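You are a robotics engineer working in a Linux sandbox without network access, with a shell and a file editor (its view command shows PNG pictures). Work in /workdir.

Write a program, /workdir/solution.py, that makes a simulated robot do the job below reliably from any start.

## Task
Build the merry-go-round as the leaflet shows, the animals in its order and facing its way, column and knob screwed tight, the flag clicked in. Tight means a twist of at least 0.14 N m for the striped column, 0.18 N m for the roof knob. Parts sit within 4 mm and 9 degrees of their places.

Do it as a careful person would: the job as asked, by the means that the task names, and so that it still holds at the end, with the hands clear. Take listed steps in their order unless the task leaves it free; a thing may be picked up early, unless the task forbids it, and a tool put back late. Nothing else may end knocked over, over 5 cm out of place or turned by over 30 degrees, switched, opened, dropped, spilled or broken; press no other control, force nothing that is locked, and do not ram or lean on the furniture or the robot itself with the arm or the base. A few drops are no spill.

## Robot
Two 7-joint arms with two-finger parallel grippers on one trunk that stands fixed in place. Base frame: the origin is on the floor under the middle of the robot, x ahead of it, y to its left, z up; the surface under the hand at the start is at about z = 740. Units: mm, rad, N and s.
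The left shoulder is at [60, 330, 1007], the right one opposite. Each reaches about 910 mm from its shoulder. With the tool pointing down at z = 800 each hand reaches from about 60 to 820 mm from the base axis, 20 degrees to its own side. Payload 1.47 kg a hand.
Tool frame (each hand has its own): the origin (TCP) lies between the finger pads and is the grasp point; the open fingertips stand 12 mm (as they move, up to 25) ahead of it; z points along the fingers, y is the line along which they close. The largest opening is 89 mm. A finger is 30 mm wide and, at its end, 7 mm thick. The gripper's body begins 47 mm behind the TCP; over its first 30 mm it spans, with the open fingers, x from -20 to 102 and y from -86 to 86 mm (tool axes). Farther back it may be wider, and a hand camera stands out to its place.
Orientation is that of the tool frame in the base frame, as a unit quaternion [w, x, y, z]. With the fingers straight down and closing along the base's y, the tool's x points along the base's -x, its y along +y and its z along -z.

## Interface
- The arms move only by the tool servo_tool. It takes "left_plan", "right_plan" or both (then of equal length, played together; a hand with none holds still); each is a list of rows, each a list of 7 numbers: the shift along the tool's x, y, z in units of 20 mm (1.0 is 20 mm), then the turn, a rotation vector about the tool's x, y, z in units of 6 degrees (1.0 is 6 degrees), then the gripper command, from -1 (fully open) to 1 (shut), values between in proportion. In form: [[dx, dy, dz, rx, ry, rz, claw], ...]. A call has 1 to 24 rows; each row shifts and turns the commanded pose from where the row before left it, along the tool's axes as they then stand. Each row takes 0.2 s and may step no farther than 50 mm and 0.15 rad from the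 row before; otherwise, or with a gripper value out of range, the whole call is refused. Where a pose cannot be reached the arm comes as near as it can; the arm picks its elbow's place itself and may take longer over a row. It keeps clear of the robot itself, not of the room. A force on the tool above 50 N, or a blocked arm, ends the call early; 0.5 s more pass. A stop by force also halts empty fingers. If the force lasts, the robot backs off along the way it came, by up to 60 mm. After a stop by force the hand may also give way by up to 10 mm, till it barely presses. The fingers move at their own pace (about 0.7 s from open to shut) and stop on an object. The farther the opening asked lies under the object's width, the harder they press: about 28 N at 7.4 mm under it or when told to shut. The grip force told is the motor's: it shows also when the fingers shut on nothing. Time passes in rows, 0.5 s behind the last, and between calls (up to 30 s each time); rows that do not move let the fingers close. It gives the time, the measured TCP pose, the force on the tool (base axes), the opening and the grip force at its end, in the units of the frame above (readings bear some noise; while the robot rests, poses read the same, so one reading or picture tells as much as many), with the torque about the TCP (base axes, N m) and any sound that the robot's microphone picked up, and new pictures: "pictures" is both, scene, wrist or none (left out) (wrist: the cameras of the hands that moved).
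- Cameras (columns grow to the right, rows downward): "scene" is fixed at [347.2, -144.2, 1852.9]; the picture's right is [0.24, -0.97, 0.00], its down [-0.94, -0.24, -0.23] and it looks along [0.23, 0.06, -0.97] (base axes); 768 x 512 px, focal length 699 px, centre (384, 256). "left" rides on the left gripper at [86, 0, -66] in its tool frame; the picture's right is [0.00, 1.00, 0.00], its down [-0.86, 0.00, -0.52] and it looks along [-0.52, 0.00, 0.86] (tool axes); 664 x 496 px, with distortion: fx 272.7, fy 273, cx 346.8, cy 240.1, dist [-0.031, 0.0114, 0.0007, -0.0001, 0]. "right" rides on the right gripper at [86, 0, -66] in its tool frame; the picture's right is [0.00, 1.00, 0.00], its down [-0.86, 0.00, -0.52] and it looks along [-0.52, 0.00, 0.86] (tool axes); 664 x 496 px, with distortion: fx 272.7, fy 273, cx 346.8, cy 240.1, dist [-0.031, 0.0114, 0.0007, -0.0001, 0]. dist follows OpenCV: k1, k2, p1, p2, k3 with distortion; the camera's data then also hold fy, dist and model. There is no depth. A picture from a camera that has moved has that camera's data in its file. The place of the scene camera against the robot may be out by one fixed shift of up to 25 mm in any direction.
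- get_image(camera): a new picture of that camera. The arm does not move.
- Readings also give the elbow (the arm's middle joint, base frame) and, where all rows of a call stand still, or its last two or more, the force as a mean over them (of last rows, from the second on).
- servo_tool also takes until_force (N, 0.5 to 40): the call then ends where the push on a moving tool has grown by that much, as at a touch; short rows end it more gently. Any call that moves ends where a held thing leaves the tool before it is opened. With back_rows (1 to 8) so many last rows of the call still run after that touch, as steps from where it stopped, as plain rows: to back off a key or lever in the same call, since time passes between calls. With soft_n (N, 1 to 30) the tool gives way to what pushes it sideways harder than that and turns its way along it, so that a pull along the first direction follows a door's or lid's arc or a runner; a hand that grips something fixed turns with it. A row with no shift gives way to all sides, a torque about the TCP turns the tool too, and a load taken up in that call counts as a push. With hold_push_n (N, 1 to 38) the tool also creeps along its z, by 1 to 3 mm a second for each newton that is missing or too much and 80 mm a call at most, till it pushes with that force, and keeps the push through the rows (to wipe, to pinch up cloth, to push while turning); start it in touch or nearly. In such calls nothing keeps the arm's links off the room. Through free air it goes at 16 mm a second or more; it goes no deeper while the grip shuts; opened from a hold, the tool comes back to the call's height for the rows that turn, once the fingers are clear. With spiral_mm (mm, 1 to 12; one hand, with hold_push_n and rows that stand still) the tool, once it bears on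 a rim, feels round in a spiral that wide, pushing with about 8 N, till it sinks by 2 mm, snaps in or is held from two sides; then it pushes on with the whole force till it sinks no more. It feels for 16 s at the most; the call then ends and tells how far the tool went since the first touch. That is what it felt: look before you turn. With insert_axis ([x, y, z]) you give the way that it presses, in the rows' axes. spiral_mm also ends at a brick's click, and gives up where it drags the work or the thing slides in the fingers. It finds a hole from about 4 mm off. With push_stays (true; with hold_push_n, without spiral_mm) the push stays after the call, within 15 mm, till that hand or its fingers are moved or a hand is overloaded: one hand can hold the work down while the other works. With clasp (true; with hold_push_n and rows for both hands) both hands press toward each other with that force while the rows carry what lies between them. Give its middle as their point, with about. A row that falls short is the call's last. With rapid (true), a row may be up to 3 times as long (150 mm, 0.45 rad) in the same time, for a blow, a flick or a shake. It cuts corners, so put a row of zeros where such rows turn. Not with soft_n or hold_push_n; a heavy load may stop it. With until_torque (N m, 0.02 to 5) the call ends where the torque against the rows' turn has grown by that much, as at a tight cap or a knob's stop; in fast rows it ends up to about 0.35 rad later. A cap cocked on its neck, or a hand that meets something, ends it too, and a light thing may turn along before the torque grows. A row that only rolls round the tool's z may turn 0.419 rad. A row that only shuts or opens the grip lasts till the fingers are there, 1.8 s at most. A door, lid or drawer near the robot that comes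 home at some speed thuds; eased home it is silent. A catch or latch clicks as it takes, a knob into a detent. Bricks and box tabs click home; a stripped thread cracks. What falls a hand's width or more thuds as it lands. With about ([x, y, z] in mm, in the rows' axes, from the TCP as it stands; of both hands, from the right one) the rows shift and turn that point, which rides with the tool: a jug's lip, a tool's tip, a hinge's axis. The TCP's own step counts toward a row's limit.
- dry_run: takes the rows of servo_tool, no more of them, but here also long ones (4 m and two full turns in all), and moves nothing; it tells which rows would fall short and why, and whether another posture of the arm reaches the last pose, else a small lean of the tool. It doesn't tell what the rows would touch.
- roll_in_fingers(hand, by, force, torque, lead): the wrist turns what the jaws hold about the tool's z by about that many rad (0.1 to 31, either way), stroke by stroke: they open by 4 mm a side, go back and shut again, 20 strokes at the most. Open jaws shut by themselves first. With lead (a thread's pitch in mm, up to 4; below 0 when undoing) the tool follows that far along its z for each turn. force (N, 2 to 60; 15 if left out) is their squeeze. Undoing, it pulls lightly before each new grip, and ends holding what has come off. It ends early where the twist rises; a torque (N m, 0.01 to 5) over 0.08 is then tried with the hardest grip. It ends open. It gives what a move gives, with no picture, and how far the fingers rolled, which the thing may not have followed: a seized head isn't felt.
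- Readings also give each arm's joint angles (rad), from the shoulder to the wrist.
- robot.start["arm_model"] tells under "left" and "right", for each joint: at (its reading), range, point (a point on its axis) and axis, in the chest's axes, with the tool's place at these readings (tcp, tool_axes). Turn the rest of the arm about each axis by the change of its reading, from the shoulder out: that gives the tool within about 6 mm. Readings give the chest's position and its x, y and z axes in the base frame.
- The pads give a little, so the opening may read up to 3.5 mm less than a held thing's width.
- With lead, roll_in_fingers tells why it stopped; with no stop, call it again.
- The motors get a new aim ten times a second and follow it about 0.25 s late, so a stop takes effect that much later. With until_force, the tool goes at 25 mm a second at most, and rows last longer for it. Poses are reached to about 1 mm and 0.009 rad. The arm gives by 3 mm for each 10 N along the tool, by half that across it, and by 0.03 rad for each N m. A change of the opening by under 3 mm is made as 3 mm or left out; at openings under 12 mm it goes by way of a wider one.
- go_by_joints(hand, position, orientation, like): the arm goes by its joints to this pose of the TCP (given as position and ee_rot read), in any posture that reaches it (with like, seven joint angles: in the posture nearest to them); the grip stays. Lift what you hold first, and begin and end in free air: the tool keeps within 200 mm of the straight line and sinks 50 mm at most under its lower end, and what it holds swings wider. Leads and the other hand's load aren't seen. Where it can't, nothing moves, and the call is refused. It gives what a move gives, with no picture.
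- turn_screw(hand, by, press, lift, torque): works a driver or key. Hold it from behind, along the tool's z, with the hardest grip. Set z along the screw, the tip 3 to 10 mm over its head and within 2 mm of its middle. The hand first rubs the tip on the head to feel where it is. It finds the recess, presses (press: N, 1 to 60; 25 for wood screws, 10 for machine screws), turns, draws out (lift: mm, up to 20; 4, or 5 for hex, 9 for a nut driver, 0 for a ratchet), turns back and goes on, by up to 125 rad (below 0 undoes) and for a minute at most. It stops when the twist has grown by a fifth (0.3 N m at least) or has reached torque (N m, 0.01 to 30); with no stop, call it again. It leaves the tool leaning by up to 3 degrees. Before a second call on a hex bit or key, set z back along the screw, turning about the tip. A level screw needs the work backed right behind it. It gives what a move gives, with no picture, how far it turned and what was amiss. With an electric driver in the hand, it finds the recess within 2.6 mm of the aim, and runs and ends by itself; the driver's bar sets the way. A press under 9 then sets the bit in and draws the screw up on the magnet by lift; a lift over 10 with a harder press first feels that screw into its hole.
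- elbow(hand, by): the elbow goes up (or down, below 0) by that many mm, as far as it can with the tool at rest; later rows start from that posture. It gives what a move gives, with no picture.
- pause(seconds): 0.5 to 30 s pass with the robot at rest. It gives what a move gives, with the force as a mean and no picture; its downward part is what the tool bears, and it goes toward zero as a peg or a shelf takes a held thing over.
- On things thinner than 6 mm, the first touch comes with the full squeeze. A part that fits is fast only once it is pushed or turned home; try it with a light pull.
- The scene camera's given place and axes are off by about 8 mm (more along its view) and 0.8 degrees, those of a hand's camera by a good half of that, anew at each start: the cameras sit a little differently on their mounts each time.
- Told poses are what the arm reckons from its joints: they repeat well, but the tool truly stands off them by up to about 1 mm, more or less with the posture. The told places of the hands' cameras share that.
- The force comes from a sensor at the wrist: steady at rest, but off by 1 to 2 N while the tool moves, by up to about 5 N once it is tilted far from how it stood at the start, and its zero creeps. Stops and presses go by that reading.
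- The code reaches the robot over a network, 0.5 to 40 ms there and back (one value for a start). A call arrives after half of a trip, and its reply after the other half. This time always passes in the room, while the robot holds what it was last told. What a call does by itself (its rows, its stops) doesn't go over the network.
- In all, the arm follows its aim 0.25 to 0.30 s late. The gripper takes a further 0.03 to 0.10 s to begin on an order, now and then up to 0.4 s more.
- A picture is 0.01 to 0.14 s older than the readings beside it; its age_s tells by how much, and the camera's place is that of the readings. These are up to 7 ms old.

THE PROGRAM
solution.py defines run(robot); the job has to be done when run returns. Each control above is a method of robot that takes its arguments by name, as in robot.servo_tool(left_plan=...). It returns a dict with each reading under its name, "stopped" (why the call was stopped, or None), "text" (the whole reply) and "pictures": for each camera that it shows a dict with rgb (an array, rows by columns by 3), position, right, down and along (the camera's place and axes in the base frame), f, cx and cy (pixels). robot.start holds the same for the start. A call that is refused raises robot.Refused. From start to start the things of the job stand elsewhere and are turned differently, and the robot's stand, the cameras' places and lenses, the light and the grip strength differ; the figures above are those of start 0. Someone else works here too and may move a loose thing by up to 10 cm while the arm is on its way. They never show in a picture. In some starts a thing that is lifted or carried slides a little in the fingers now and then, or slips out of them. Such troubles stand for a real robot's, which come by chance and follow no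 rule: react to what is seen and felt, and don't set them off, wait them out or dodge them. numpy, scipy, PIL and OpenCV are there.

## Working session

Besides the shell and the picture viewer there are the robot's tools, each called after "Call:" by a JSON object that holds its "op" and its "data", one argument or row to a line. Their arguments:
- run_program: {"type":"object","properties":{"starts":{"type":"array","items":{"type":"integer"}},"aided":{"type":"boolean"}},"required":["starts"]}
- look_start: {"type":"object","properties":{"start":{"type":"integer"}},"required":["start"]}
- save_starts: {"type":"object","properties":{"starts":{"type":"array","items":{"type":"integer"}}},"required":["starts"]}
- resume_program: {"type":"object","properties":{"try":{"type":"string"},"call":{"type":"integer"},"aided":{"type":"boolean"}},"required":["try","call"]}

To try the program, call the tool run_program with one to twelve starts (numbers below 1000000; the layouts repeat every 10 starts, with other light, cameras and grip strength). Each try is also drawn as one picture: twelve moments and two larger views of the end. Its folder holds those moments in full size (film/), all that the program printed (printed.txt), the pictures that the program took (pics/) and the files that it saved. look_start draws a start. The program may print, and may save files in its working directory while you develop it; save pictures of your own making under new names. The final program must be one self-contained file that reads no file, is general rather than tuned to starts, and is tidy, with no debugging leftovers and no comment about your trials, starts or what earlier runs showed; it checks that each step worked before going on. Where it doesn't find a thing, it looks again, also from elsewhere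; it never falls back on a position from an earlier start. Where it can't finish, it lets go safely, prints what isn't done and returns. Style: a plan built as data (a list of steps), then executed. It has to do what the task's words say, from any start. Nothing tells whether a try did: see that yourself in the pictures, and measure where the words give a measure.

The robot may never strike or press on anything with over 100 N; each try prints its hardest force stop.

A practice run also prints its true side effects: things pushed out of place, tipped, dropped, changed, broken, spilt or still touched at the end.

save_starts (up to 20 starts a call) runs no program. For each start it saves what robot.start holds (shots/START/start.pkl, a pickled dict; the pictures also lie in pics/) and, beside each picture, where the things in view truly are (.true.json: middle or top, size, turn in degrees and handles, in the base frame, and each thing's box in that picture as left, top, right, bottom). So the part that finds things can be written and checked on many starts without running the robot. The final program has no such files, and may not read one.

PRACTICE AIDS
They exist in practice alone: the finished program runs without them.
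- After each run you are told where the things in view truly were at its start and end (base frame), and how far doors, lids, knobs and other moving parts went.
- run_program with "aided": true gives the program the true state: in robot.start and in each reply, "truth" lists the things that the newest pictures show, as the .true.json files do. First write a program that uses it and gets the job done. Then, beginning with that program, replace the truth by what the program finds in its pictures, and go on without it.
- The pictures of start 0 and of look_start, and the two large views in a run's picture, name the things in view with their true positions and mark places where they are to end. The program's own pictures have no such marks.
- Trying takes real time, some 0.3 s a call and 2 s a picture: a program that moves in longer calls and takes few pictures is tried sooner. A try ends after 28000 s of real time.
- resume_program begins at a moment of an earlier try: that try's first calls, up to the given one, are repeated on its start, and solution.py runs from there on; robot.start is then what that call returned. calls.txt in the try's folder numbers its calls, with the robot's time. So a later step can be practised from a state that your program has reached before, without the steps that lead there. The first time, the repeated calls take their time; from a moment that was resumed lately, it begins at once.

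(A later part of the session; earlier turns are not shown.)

```bash
cd /workdir && wc -l dev/*.py && ls runs | tail -30
```

```text
    98 dev/10_geometry.py
    60 dev/20_mesh.py
    79 dev/25_shapes.py
    39 dev/30_gripper.py
   179 dev/40_arm.py
   139 dev/45_parts.py
   208 dev/50_views.py
    99 dev/55_fit.py
   120 dev/60_find.py
    78 dev/65_space.py
   130 dev/70_table.py
    82 dev/75_choose.py
   576 dev/80_builder.py
    42 dev/90_plan.py
    10 dev/dbg.py
    84 dev/lib0.py
    53 dev/lib1.py
   121 dev/trace.py
  2197 total
027_start3
028_start3
029_start3
029_start4
029_start7
029_start9
030_start3
030_start4
030_start7
030_start9
031_start0
031_start1
031_start2
031_start5
031_start6
031_start8
032_start2
033_start1
034_start30
034_start31
034_start32
034_start33
034_start34
034_start35
034_start36
034_start37
034_start38
034_start39
034_start40
034_start47
```

```bash
cd /workdir && cat dev/80_builder.py
```

```text
# ---------------------------------------------------------------------------------------------------- getting about

CAMERA = np.array([86.0, 0.0, -66.0])       # in the tool frame
STATIONS = [  # rounds of places to look from: x, y and the heading, all toward the arm's own side, and the tilt
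    [(330, 170, 0, 30), (560, 170, 0, 30), (560, 430, 10, 30), (330, 430, 20, 30)],
    [(450, 520, 50, 25), (660, 330, 0, 20), (640, 120, -25, 30), (400, 60, -50, 25), (380, 300, 0, 0)],
]


class Scout:
    """Moves the arms through free air, and finds out with their cameras where things are."""

    def __init__(self, robot, names):
        self.arms = [Arm(robot, 'right'), Arm(robot, 'left')]
        self.table = Table(names)

    def other(self, arm):
        return self.arms[arm is self.arms[0]]

    def space(self, arm, *without):
        other = self.other(arm)
        hand = apply(other.tool, np.vstack([box_corners(box) for box in hand_boxes(other.gap)]))
        return Space([hand, *self.table.clouds(arm.load, *without)])

    def glide(self, arm, goal):
        """Takes the hand to the goal by the first route that the arm can follow; tells whether there is one."""
        legs = next((legs for legs in routes(arm, goal, self.space(arm)) if arm.can_follow(sum(legs, []))), [])
        for leg in legs:
            if not arm.follow(leg + leg[-1:]):
                if 'force' in str(arm.reply['stopped']):
                    raise Trouble(f'the {arm.side} hand met something on its way')
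                return False
            arm.raise_elbow()
        return bool(legs)

    def travel(self, arm, goal):
        """Takes the hand to the goal; if need be by way of its easiest posture, taken high over everything."""
        if self.glide(arm, goal):
            return
        top = max([TABLE_Z + 130] + [apply(part.pose, part.shape.corners)[:, 2].max() for part in self.table.toy])
        for floor in (885, top + 70):
            ways = (line(arm.aim, T) for T in ways_up(arm, arm.aim, floor, self.space(arm)))
            arm.follow(next((way for way in ways if arm.can_follow(way)), []))
        if underside(arm, arm.tool) < top + 45:
            raise Trouble(f'the {arm.side} hand cannot get clear')
        arm.swing(shifted(arm.home, Z * max(0, top + 70 - underside(arm, arm.home))))
        if not self.glide(arm, goal):
            raise Trouble(f'the {arm.side} hand has no free way')

    def visit(self, arm, goal):
        """A picture from there, in a list that is empty if the hand cannot get there."""
        if arm.joints.solve([goal])[1][0] > 6 or self.space(arm).room(arm, [goal]) < 20:
            return []
        try:
            self.travel(arm, goal)
        except Dropped:
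            raise
        except Trouble:
            return []
        return [arm.look()]

    def park(self, arm):
        """Takes the arm out of the way, and back into its easiest posture."""
        if apart(arm.aim, arm.home)[0] > 10:
            self.travel(arm, arm.home)
            arm.set_gap(FULL_GAP)
        if np.abs(arm.read('joint angles') - arm.joints.solve([arm.home])[0][0]).max() > 0.6:
            arm.swing(arm.home)

    def scan(self, arm, stations):
        self.park(self.other(arm))
        views = []
        for x, y, facing, tilt in stations:
            facing = rad(facing) * arm.outward
            views += self.visit(arm, pose((x, y * arm.outward, 1085), hand_rotation(facing, rad(tilt), facing)))
        return views

    def regard(self, arm, point, facing, tilt, toward, distance):
        """Looks at a point; the angles are in degrees, and the headings count from the way to it from the shoulder."""
        ahead = heading(point - arm.joints.shoulder)
        R = hand_rotation(ahead + rad(facing), rad(tilt), ahead + rad(toward))
        return self.visit(arm, pose(point - R @ (CAMERA + distance * unit((-0.3, 0, 1))), R))

    def calibrate_camera(self, arm):
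        """Calibrates on the big round parts; returns the pictures taken for that."""
        marks, views, sightings = [self.table[name] for name in ('base', 'platform', 'roof')], [], []
        for stations in STATIONS:
            views += self.scan(arm, stations)
            sightings = [sighting for part in marks for sighting in sight(views, part)]
            if any(part is marks[0] for _, part, _ in sightings):
                break
        else:
            raise Trouble('the base is nowhere to be seen')
        calibrate(arm, sightings)
        more = [view for angles in ((-100, 20, 0, 290), (0, 15, 0, 270), (100, 20, 0, 290), (60, 45, 60, 330),
                                    (-60, 45, -60, 330)) for view in self.regard(arm, marks[0].middle, *angles)]
        arm.mount = np.eye(4)
        calibrate(arm, sightings + [sighting for part in marks for sighting in sight(more, part)])
        self.park(arm)
        return views + [arm.look()], more

    def survey(self):
        table, (wide, near) = self.table, zip(*(self.calibrate_camera(arm) for arm in self.arms[::-1]))
        views = sum(wide, [])
        table['base'].built = True
        table['leaflet'].pose = find_leaflet(views, table['leaflet'])[0]
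        table.discover(views)
        table.discover(sum(near, []))
        self.search_for(table.missing)

    def search_near(self, part):
        """Looks for a part round the spot where it was lost, from one side after another."""
        arm = min(self.arms, key=lambda arm: norm(arm.joints.shoulder - part.lost_at))
        self.park(self.other(arm))
        for angles in ((0, 20, 0, 300), (50, 35, 50, 300), (-50, 35, -50, 300)):
            if part.pose is None:
                self.table.discover(self.regard(arm, part.lost_at, *angles))

    def search_for(self, parts):
        """Looks for these parts from one place after another till they are found."""
        for stations, arm in itertools.product(STATIONS[::-1], self.arms):
            if any(part.pose is None and part.name != 'holder' for part in parts):
                self.table.discover(self.scan(arm, stations))

    def inspect(self, arm, part):
        """Measures a part of the toy from above with this arm's camera; tells how well the picture bears it out."""
        self.park(self.other(arm))
        point = apply(part.pose, part.heart)
        for angles in ((0, 25, 0, 230), (40, 35, 40, 260), (-40, 35, -40, 260), (0, 45, 0, 320)):
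            for view in self.regard(arm, point, *angles):
                if self.table.track_toy(view):
                    return self.table.track_upright(view, part)
        raise Trouble('the toy is not where it was')


# ---------------------------------------------------------------------------------------------------- handling parts

def clicked(sounds):
    """Whether something has clicked home, and not popped out since."""
    return re.findall('snap|click|pop', ' '.join(sounds))[-1:] in (['snap'], ['click'])


def pecks(spacing):
    """Offsets in rings round the aim, for feeling where a part goes in."""
    grid = [spacing * (a * level(0) + b * level(math.pi / 3)) for a in range(-2, 3) for b in range(-2, 3) if abs(a + b) < 3]
    return sorted(grid, key=lambda offset: (round(norm(offset) / spacing), heading(offset)))


class Handler(Scout):
    """Picks parts up, and puts them where they belong."""

    def approach(self, arm, part, grip):
        """Brings the open hand round the part, measuring the part on the way."""
        self.park(self.other(arm))
        arm.opening = grip.opening
        self.travel(arm, backed(part.pose @ grip.pick, HOVER))
        for distance in (30, 0):
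            before, view = part.pose, arm.look()
            if part.built:
                self.table.track_toy(view)
                self.table.track_upright(view, part)
            else:
                if not self.table.relocate(view, part):
                    part.lose()
                self.table.review(view, part)
            if part.pose is None or norm(part.middle - apply(before, part.heart)) > 15 or apart(before, part.pose)[1] > 0.3:
                raise Moved(f'the {part.name} has been moved')
            goal = part.pose @ grip.pick
            way = [backed(goal, distance + 25), backed(goal, distance)]
            if min(self.space(arm).hand_room(T, grip.opening) for T in way + [goal]) < TIGHT - 1.5:
                raise Moved(f'there is no room beside the {part.name}')
            arm.go(line(arm.aim, way[0]) + line(way[0], way[1], 12 if distance else 4), until_force=8)
        arm.correct(goal)

    def pick(self, arm, part, grip):
        self.approach(arm, part, grip)
        arm.set_gap(0)
        if abs(arm.gap - grip.width) > (3.5 if grip.final else 9):
            arm.set_gap(grip.opening)
            raise Trouble(f'the fingers did not get hold of the {part.name}')
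        hold = inv(arm.tool) @ part.pose
        hold = turned(hold, turn_between((hold @ grip.tool)[:3, 1], Y), apply(hold, grip.point))
        arm.load, arm.grip, arm.hold = part, replace(grip, width=arm.gap), shifted(hold, -Y * apply(hold, grip.point)[1])
        arm.taken_from, arm.sounds = part.pose, []
        self.lift(arm)

    def lift(self, arm):
        """Lifts the load off the table, sideways first if something hangs over it."""
        space, rise = self.space(arm, *[self.table['holder']] * (arm.load.name == 'pole')), 25 + 2 * arm.load.kind.lift
        ways = [[shifted(arm.aim, aside + Z * height) for height in (3, rise / 2, rise, 60)]
                for aside in [0 * X] + [length * level(k * math.pi / 4) for length in (15, 35) for k in range(8)]]
        rooms = [min(space.part_room(arm.load, T @ arm.hold) for T in line(arm.aim, way[0], 6) + way)
                 if min(space.hand_room(T, arm.gap) for T in way) > TIGHT - 1.5 else 0 for way in ways]
        way = ways[0 if rooms[0] > 3 or arm.load.name == 'pole' else np.argmax(rooms)]
        arm.go(line(arm.aim, shifted(arm.aim, Z * 3), 1.5) + line(shifted(arm.aim, Z * 3), way[0], 8) + way[1:3])

    def lookout(self, view, site):
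        """A pose near the site from which the camera sees it past the hand and its load (None if there is none)."""
        arm, space = view.arm, self.space(view.arm)
        R, target = (site.pose @ inv(arm.hold))[:3, :3], apply(site.pose, Z * site.travel)
        ball = 16 * np.vstack([np.eye(3), -np.eye(3)])
        for distance, pitch, side in itertools.product(range(140, 350, 30), (0.5, 0.3, 0.8, 0.1), (0, 0.25, -0.25)):
            spot = CAMERA + distance * unit((-pitch, side, 1))
            probes, T = apply(view.tool, spot + ball), pose(target - R @ spot, R)
            if (view.shows(probes).all()
                    and not hidden(arm.load.shape, arm.load.pose, view.eye[:3, 3], probes).any()
                    and not any(hidden(part.shape, part.pose, apply(T, CAMERA), target[None] + Z * 15)[0]
                                for part in self.table.toy if part is not site.host)
                    and arm.joints.solve([T])[1][0] < 6 and space.room(arm, [T]) > 18):
                return T
        return None

    def line_up(self, arm, site):
        """Brings the load over its site, after measuring both."""
        table, view = self.table, arm.look()
        table.track_load(view)
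        lookout = self.lookout(view, site) if site.host and not arm.load.broad else None
        if lookout is not None:
            self.travel(arm, lookout)
            view = arm.look()
            table.track_load(view)
            if not table.track_toy(view):
                self.inspect(arm, site.host)
            else:
                table.track_upright(view, site.host)
        for _ in range(3):
            self.travel(arm, shifted(site.pose, Z * (site.travel + CLEAR)) @ inv(arm.hold))
            before = site.pose
            if site.host and lookout is None:
                table.track_toy(self.other(arm).look(), ignore=7)
            if table.track_load(arm.look())[0] + apart(before, site.pose)[0] < 6:
                return

    def sink(self, arm, site, bottom):
        """Lowers the load to that height over its seat, giving way where it is pushed aside; tells whether it got there."""
        free = arm.read('contact_force')
        for _ in range(5):
            left = site.height(arm.load) - bottom
            if left < 12 or arm.shift(-Z * (left - 5), 3, until_force=6):
                arm.shift(-Z * (site.height(arm.load) - bottom + 2), 1, until_force=4)
            if site.height(arm.load) < bottom + 2:
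                return True
            arm.follow([shifted(arm.aim, -Z * 2.8)] * 2)
            push = arm.read('contact_force') - free
            blocked = push[2] > 4
            if blocked and norm(push[:2]) < 1.2:
                break
            arm.follow([shifted(arm.aim, np.r_[0.2 * push[:2].clip(-6, 6) + 0.6 * blocked * unit(push[:2]), 3.5 * blocked])] * 2)
        return False

    def starts_thread(self, arm):
        """Turns the load half round under a light push, and tries with a light pull whether a thread holds it."""
        axis, back = arm.load.pose[:3, 3], max(0.0, 0.5 - arm.read('joint angles')[6])
        arm.follow([turned(arm.aim, Z * angle, axis) for angle in np.linspace(0, back, 2 + int(back / 0.13))])
        arm.follow([turned(arm.aim, -Z * angle, axis) for angle in np.linspace(0, 3, 23)], hold_push_n=4)
        arm.shift(Z * 1.2)
        return not arm.shift(Z * 13, 0.6, until_force=6.5)

    def enter(self, arm, site, step):
        """Feels round the site till the load goes in. Where the way in is too short to tell by, a thread has to."""
        for offset in pecks(1.2 * step.play):
            start = shifted(site.pose, Z * (site.travel + 3) + offset) @ inv(arm.hold)
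            arm.go(line(arm.aim, start, 8))
            arm.correct(start)
            sunk = self.sink(arm, site, max(site.travel - 8, site.travel / 5))
            if self.starts_thread(arm) if site.travel < 4 else sunk:
                return
            arm.shift(Z * (site.travel + 3 - site.height(arm.load)), 2, until_force=7)
        arm.shift(Z * CLEAR, 4, until_force=7)
        raise Trouble(f'the {step.part} does not go in')

    def lower(self, arm, site):
        """Slides the load down to its seat. Where it jams, rocking the hand swivels it straight between the fingers."""
        for _ in range(3):
            if self.sink(arm, site, 0.5) or site.height(arm.load) < 7:
                return
            start, pivot = arm.aim, apply(arm.load.pose, Z * 15)
            for lean in (0.12, -0.12, 0.07, -0.07, 0):
                arm.follow(line(arm.aim, turned(start, start[:3, 1] * lean, pivot), 2), until_force=10)

    def let_go(self, arm):
        arm.load = None
        arm.set_gap(arm.gap + RELEASE)
        arm.go(line(arm.aim, backed(arm.aim, 45), 10))

    def set_down(self, arm, site):
        part = arm.load
        self.line_up(arm, site)
        arm.go([shifted(site.pose @ inv(arm.hold), Z * (site.travel + 8))])
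        self.lower(arm, site)
        self.let_go(arm)
        part.pose = site.pose


# ---------------------------------------------------------------------------------------------------- building

PITCH = 1.25                # of both threads
TWIST = 0.26                # N m; what they are tightened with
ROD_TOP, PALM = 152.6, 47.2
COLUMN_TURNERS = grips((0, 0, ROD_TOP - PALM + 9 - fingertip(32)), 32, 0, ALL_ROUND, (0,))
FLAG_PRESSERS = grips((0, 0, 68), 0, 0, ALL_ROUND, (0, 12, 24))
POLE_PUSHERS = grips((0, 0, 104), 10, 6, FOUR_SIDES, (0, 15, 30))


class Builder(Handler):
    """Carries out the steps of the plan."""

    def __init__(self, robot):
        super().__init__(robot, ['leaflet', 'base', 'platform', 'roof', 'column', 'elephant', 'rabbit', 'lion', 'crown ring',
                                 'flag', 'bearing ring', 'pony', 'pole', 'pole', 'pole', 'pole', 'knob', 'holder'])
        self.failures = []      # the arms and grips with which something went wrong

    def sites(self, step):
        table, seat = self.table, pose(Z * (step.seat + step.thread))
        poles = table.all('pole', built=True)
        if step.part == 'pole':
            wanted = set(range(4)) - {pole.slot for pole in poles}
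            places = [(table['platform'], hole(slot) @ turned(seat, Z * k * SQUARE, Z), slot)
                      for slot in range(4) for k in range(4)]
        elif step.host == 'pole':
            wanted = {(table['pony'].slot + step.ahead) % 4} if step.ahead else range(4)
            places = [(pole, turned(seat, Z * SQUARE, Z), pole.slot) for pole in poles]
        else:
            return [Site(table[step.host], turned(seat, Z * rad(yaw), Z), step.travel) for yaw in ALL_ROUND]
        return [Site(host, T, step.travel, slot, min(((slot - other + 2) % 4 - 2 for other in wanted), key=abs))
                for host, T, slot in places]

    def best(self, takes, sites):
        return choose(self.arms, Space(self.table.clouds()), takes, sites, self.failures)

    def fetch(self, step):
        """Gets the step's part into a hand that can fit it, turning the platform or moving the part first if need be."""
        for _ in range(8):
            parts = self.table.all(step.part, built=False)
            for part in parts:
                if part.pose is None and part.lost_at is not None:
                    self.search_near(part)
            if all(part.pose is None for part in parts):
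                self.search_for(parts[:1])
            parts = [part for part in parts if part.pose is not None]
            if not parts:
                raise Trouble(f'the {step.part} is nowhere to be seen')
            choice = self.best(grips_on(parts, final=True), self.sites(step))
            try:
                if choice.cost > 9 and self.make_handy(parts[0], step, choice.cost):
                    continue
                if choice.cost == math.inf:
                    break
                if choice.site.spin:
                    self.spin(choice.site.spin)
                    continue
                self.failures.append((choice.arm, choice.grip.name))
                if choice.part.broad:
                    self.inspect(choice.arm, choice.site.host)
                self.pick(choice.arm, choice.part, choice.grip)
                return choice
            except Moved:
                self.failures.clear()
        raise Trouble(f'the {step.part} cannot be picked up')

    def free_spot(self, part, side):
        """A place for the part on the left (1) or right (-1) of the table, with room round it and in easy reach."""
        spots = np.array(list(itertools.product(range(380, 661, 20), side * np.arange(0, 481, 20))), float)
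        room = cKDTree(np.vstack(self.table.clouds(part))[:, :2]).query(spots)[0] - part.shape.radius
        room = np.minimum(room, np.linalg.norm(spots - self.table['base'].middle[:2], axis=1) - 190)
        return spots[np.argmax(np.minimum(room, 60) - np.linalg.norm(spots - (450, 0), axis=1) / 10 - 1e3 * (room < 25))]

    def stopovers(self, part, stance, side):
        """Poses for the part on a free spot, turned this way and that."""
        spot = self.free_spot(part, side)
        return [Site(None, part.moved(stance, spot, rad(yaw))) for yaw in range(0, 360, 45)]

    def relay(self, part, stance, final, sites, cost):
        """Sets the part down where it costs less than that to take it on to one of the sites; tells whether it could."""
        best, stand_in = Choice(cost - 2), Part(part.name)
        for side in sorted((1, -1), key=lambda side: -side * part.middle[1]):
            for spot in self.stopovers(part, stance, side):
                stand_in.pose, choice = spot.pose, self.best(grips_on([part], final=False), [spot])
                if choice.cost < math.inf:
                    choice.cost = choice.cost / 3 + self.best(grips_on([stand_in], final), sites).cost
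                best = min(best, choice, key=lambda choice: choice.cost)
                if best.cost < 5:
                    break
            if best.arm:
                self.failures.append((best.arm, best.grip.name))
                self.pick(best.arm, part, best.grip)
                self.set_down(best.arm, best.site)
                self.failures.pop()
                return True
        return False

    def make_handy(self, part, step, cost):
        """Moves a part that is awkward to take, and stands it up if it has fallen over; tells whether it did anything."""
        if grips_on([part], final=True):
            return self.relay(part, part.pose, True, self.sites(step), cost)
        upright = part.resting(part.kind.rests[0])
        return (self.relay(part, upright, True, self.sites(step), cost)
                or self.relay(part, part.pose, False, self.stopovers(part, upright, np.sign(part.middle[1])), cost))

    def spin(self, quarters):
        """Turns the platform by a quarter turn, with open fingers round the top of a pole."""
        table, options = self.table, []
        angle, axis = np.sign(quarters) * SQUARE, table['platform'].pose[:3, 3]
        for arm, pole, grip in itertools.product(self.arms, table.all('pole', built=True), POLE_PUSHERS):
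            ends = [turned(pole.pose @ grip.tool, Z * angle * share, axis) for share in (0, 0.5, 1)]
            q, strain = arm.joints.solve([backed(ends[0], HOVER), *ends])
            if np.abs(np.diff(q[:, 6])).max() < 2 and strain.max() < math.inf:
                space = self.space(arm)
                room = min(space.hand_room(backed(ends[0], distance), grip.opening) for distance in (0, 30, 60))
                options.append((strain.max() + crowding(room) + grip.cost / 3 + 3 * (grip.name[1] % 180 != 0)
                                + 3 * self.failures.count((arm, grip.name)), arm, pole, grip))
        cost, arm, pole, grip = min(options, key=lambda option: option[0], default=(math.inf,) + (None,) * 3)
        if cost == math.inf:
            raise Trouble('no hand can turn the platform')
        self.failures.append((arm, grip.name))
        self.approach(arm, pole, grip)
        arm.set_gap(13)
        start, axis = arm.aim, table['platform'].pose[:3, 3]
        arm.follow([turned(start, Z * angle * share, axis) for share in np.minimum(np.linspace(0.05, 1.1, 22), 1)], until_force=12)
        table.spin(wrap(heading(arm.tool[:3, 3] - axis) - heading(start[:3, 3] - axis)))
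        self.let_go(arm)
        table.track_toy(arm.look())
        self.failures.pop()

    def fit(self, step):
        """Puts the step's part in its place; returns the arm, which is still round it, and the part."""
        choice = self.fetch(step)
        arm, part, site = choice.arm, choice.part, choice.site
        for last in (False, False, True):
            try:
                self.line_up(arm, site)
                self.enter(arm, site, step)
                self.lower(arm, site)
                break
            except Dropped:
                if norm((part.lost_at - apply(site.pose, part.heart))[:2]) > 8:
                    raise
                break                   # it fell right over its place, and may well be in it
            except Trouble:
                if last:
                    raise
        part.built, part.slot, part.pose = True, site.slot, site.pose
        if step.part == 'pole':
            part.pose = site.host.pose @ hole(site.slot) @ pose(Z * step.seat)
        self.failures.clear()
        return arm, part

    def release(self, arm, part, step):
        """All that a part needs which is held by its own weight."""
        self.let_go(arm)
        return arm

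    def straddle(self, arm, part, ways):
        """Lets go of a part of the toy, and comes back to it from above with the hand that best can; returns its arm."""
        self.empty(arm)
        self.confirm(arm, part)
        choice = self.best([(part, grip) for grip in ways], [Site(None, part.pose)])
        if choice.cost == math.inf:
            raise Trouble(f'no hand can get over the {part.name}')
        self.failures.append((choice.arm, choice.grip.name))
        self.approach(choice.arm, part, choice.grip)
        return choice.arm

    def turn_tight(self, arm, part, step):
        """Turns what is between the fingers till it has run down its thread and is tight."""
        arm.load = None
        for _ in range(5):
            report = arm.do('roll_in_fingers', by=31, lead=PITCH, torque=TWIST)
            slip = re.search(r'at about ([\d.]+) N m', report)
            part.turns += float(re.search(r'fingers rolled: ([\d.]+)', report)[1]) / (2 * math.pi)
            if 'rose to the torque' in report or slip and float(slip[1]) > step.torque + 0.02:
                break
        else:
            raise Trouble(f'the {part.name} does not come tight')
        arm.opening = arm.gap
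        if part.turns * PITCH < step.thread / 2:
            arm.do('roll_in_fingers', by=-2 * math.pi * part.turns, lead=-PITCH)
            part.turns = 0.0
            raise Trouble(f'the {part.name} binds on its thread')
        part.pose = pose(apply(self.table[step.host].pose, Z * step.seat), part.pose[:3, :3])
        return self.release(arm, part, step)

    def screw_column(self, arm, column, step):
        """The fingers only just reach the column's body, with the palm right over the top of its rod."""
        arm = self.straddle(arm, column, COLUMN_TURNERS)
        if arm.shift(-Z * 16, 1, until_force=3):
            raise Trouble('the column is not standing on its stud')
        arm.shift(Z * 1.5)
        return self.turn_tight(arm, column, step)

    def screw_knob(self, arm, knob, step):
        if not arm.load:
            arm = self.straddle(arm, knob, [grip for grip in knob.kind.grips if grip.final])
        return self.turn_tight(arm, knob, step)

    def push_home(self, arm, depth):
        """Pushes down ever harder till a click is heard; tells whether one was."""
        for force in (12, 22, 32, 39):
            if not clicked(arm.sounds):
                arm.shift(-Z * depth, 0.6, until_force=force)
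        return clicked(arm.sounds)

    def click_in(self, arm, flag, step):
        """Pushes the flag home while it is in the fingers, or else with their tips on its top."""
        if not (arm.load and self.push_home(arm, 12)):
            arm = self.straddle(arm, flag, FLAG_PRESSERS)
            arm.set_gap(0)
            home = self.push_home(arm, 22)
            arm.shift(Z * 15)
            if not home:
                raise Trouble('the flag does not click')
        return self.release(arm, flag, step)

    def confirm(self, arm, part):
        """Checks in pictures that the part has stayed in its place."""
        view = arm.look()
        self.table.track_toy(view)
        if self.table.track_upright(view, part) > SEEN + 0.08:
            return
        score, place = self.inspect(arm, part), (part.pose, part.slot)
        if score > SEEN + 0.05:
            return
        part.lose(fallen=True)
        self.search_near(part)
        if part.pose is not None or score < SEEN - 0.1:
            raise Trouble(f'the {part.name} is not in its place')
        part.built, (part.pose, part.slot) = True, place

    def empty(self, arm):
        """Frees the hand: a loose part is put back, or down on a free spot, before the fingers open."""
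        part = arm.load
        if part and not part.built:
            spots = [part.moved(arm.taken_from, self.free_spot(part, side)) for side in (arm.outward, -arm.outward)]
            for T in [arm.taken_from, *spots]:
                try:
                    return self.set_down(arm, Site(None, T, 14.0 * (part.name == 'pole')))
                except Trouble:
                    if not arm.load:
                        break
        if arm.load and not part.built:
            arm.shift(-Z * (underside(arm, arm.aim) - TABLE_Z), 5, until_force=4)
            part.lose(fallen=True)
        if arm.load or self.space(arm).room(arm, [arm.aim]) < 15:
            self.let_go(arm)

    def recover(self):
        for arm in self.arms:
            try:
                self.empty(arm)
            except Trouble as trouble:
                print(trouble)

    def carry_out(self, step):
        """Tells whether the step could be done."""
        part, fast = None, False
        for _ in range(5):
            try:
                if part is None or not part.built:
                    (arm, part), fast = self.fit(step), False
                if not fast:
                    arm, fast = step.finish(self, arm, part, step), True
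                self.confirm(arm, part)
                self.failures.clear()
                return True
            except Trouble as trouble:
                print(f'{step.part}: {trouble}')
                self.recover()
        return False

    def stand_clear(self):
        self.recover()
        for arm in self.arms:
            try:
                self.park(arm)
            except Trouble as trouble:
                print(trouble)
```

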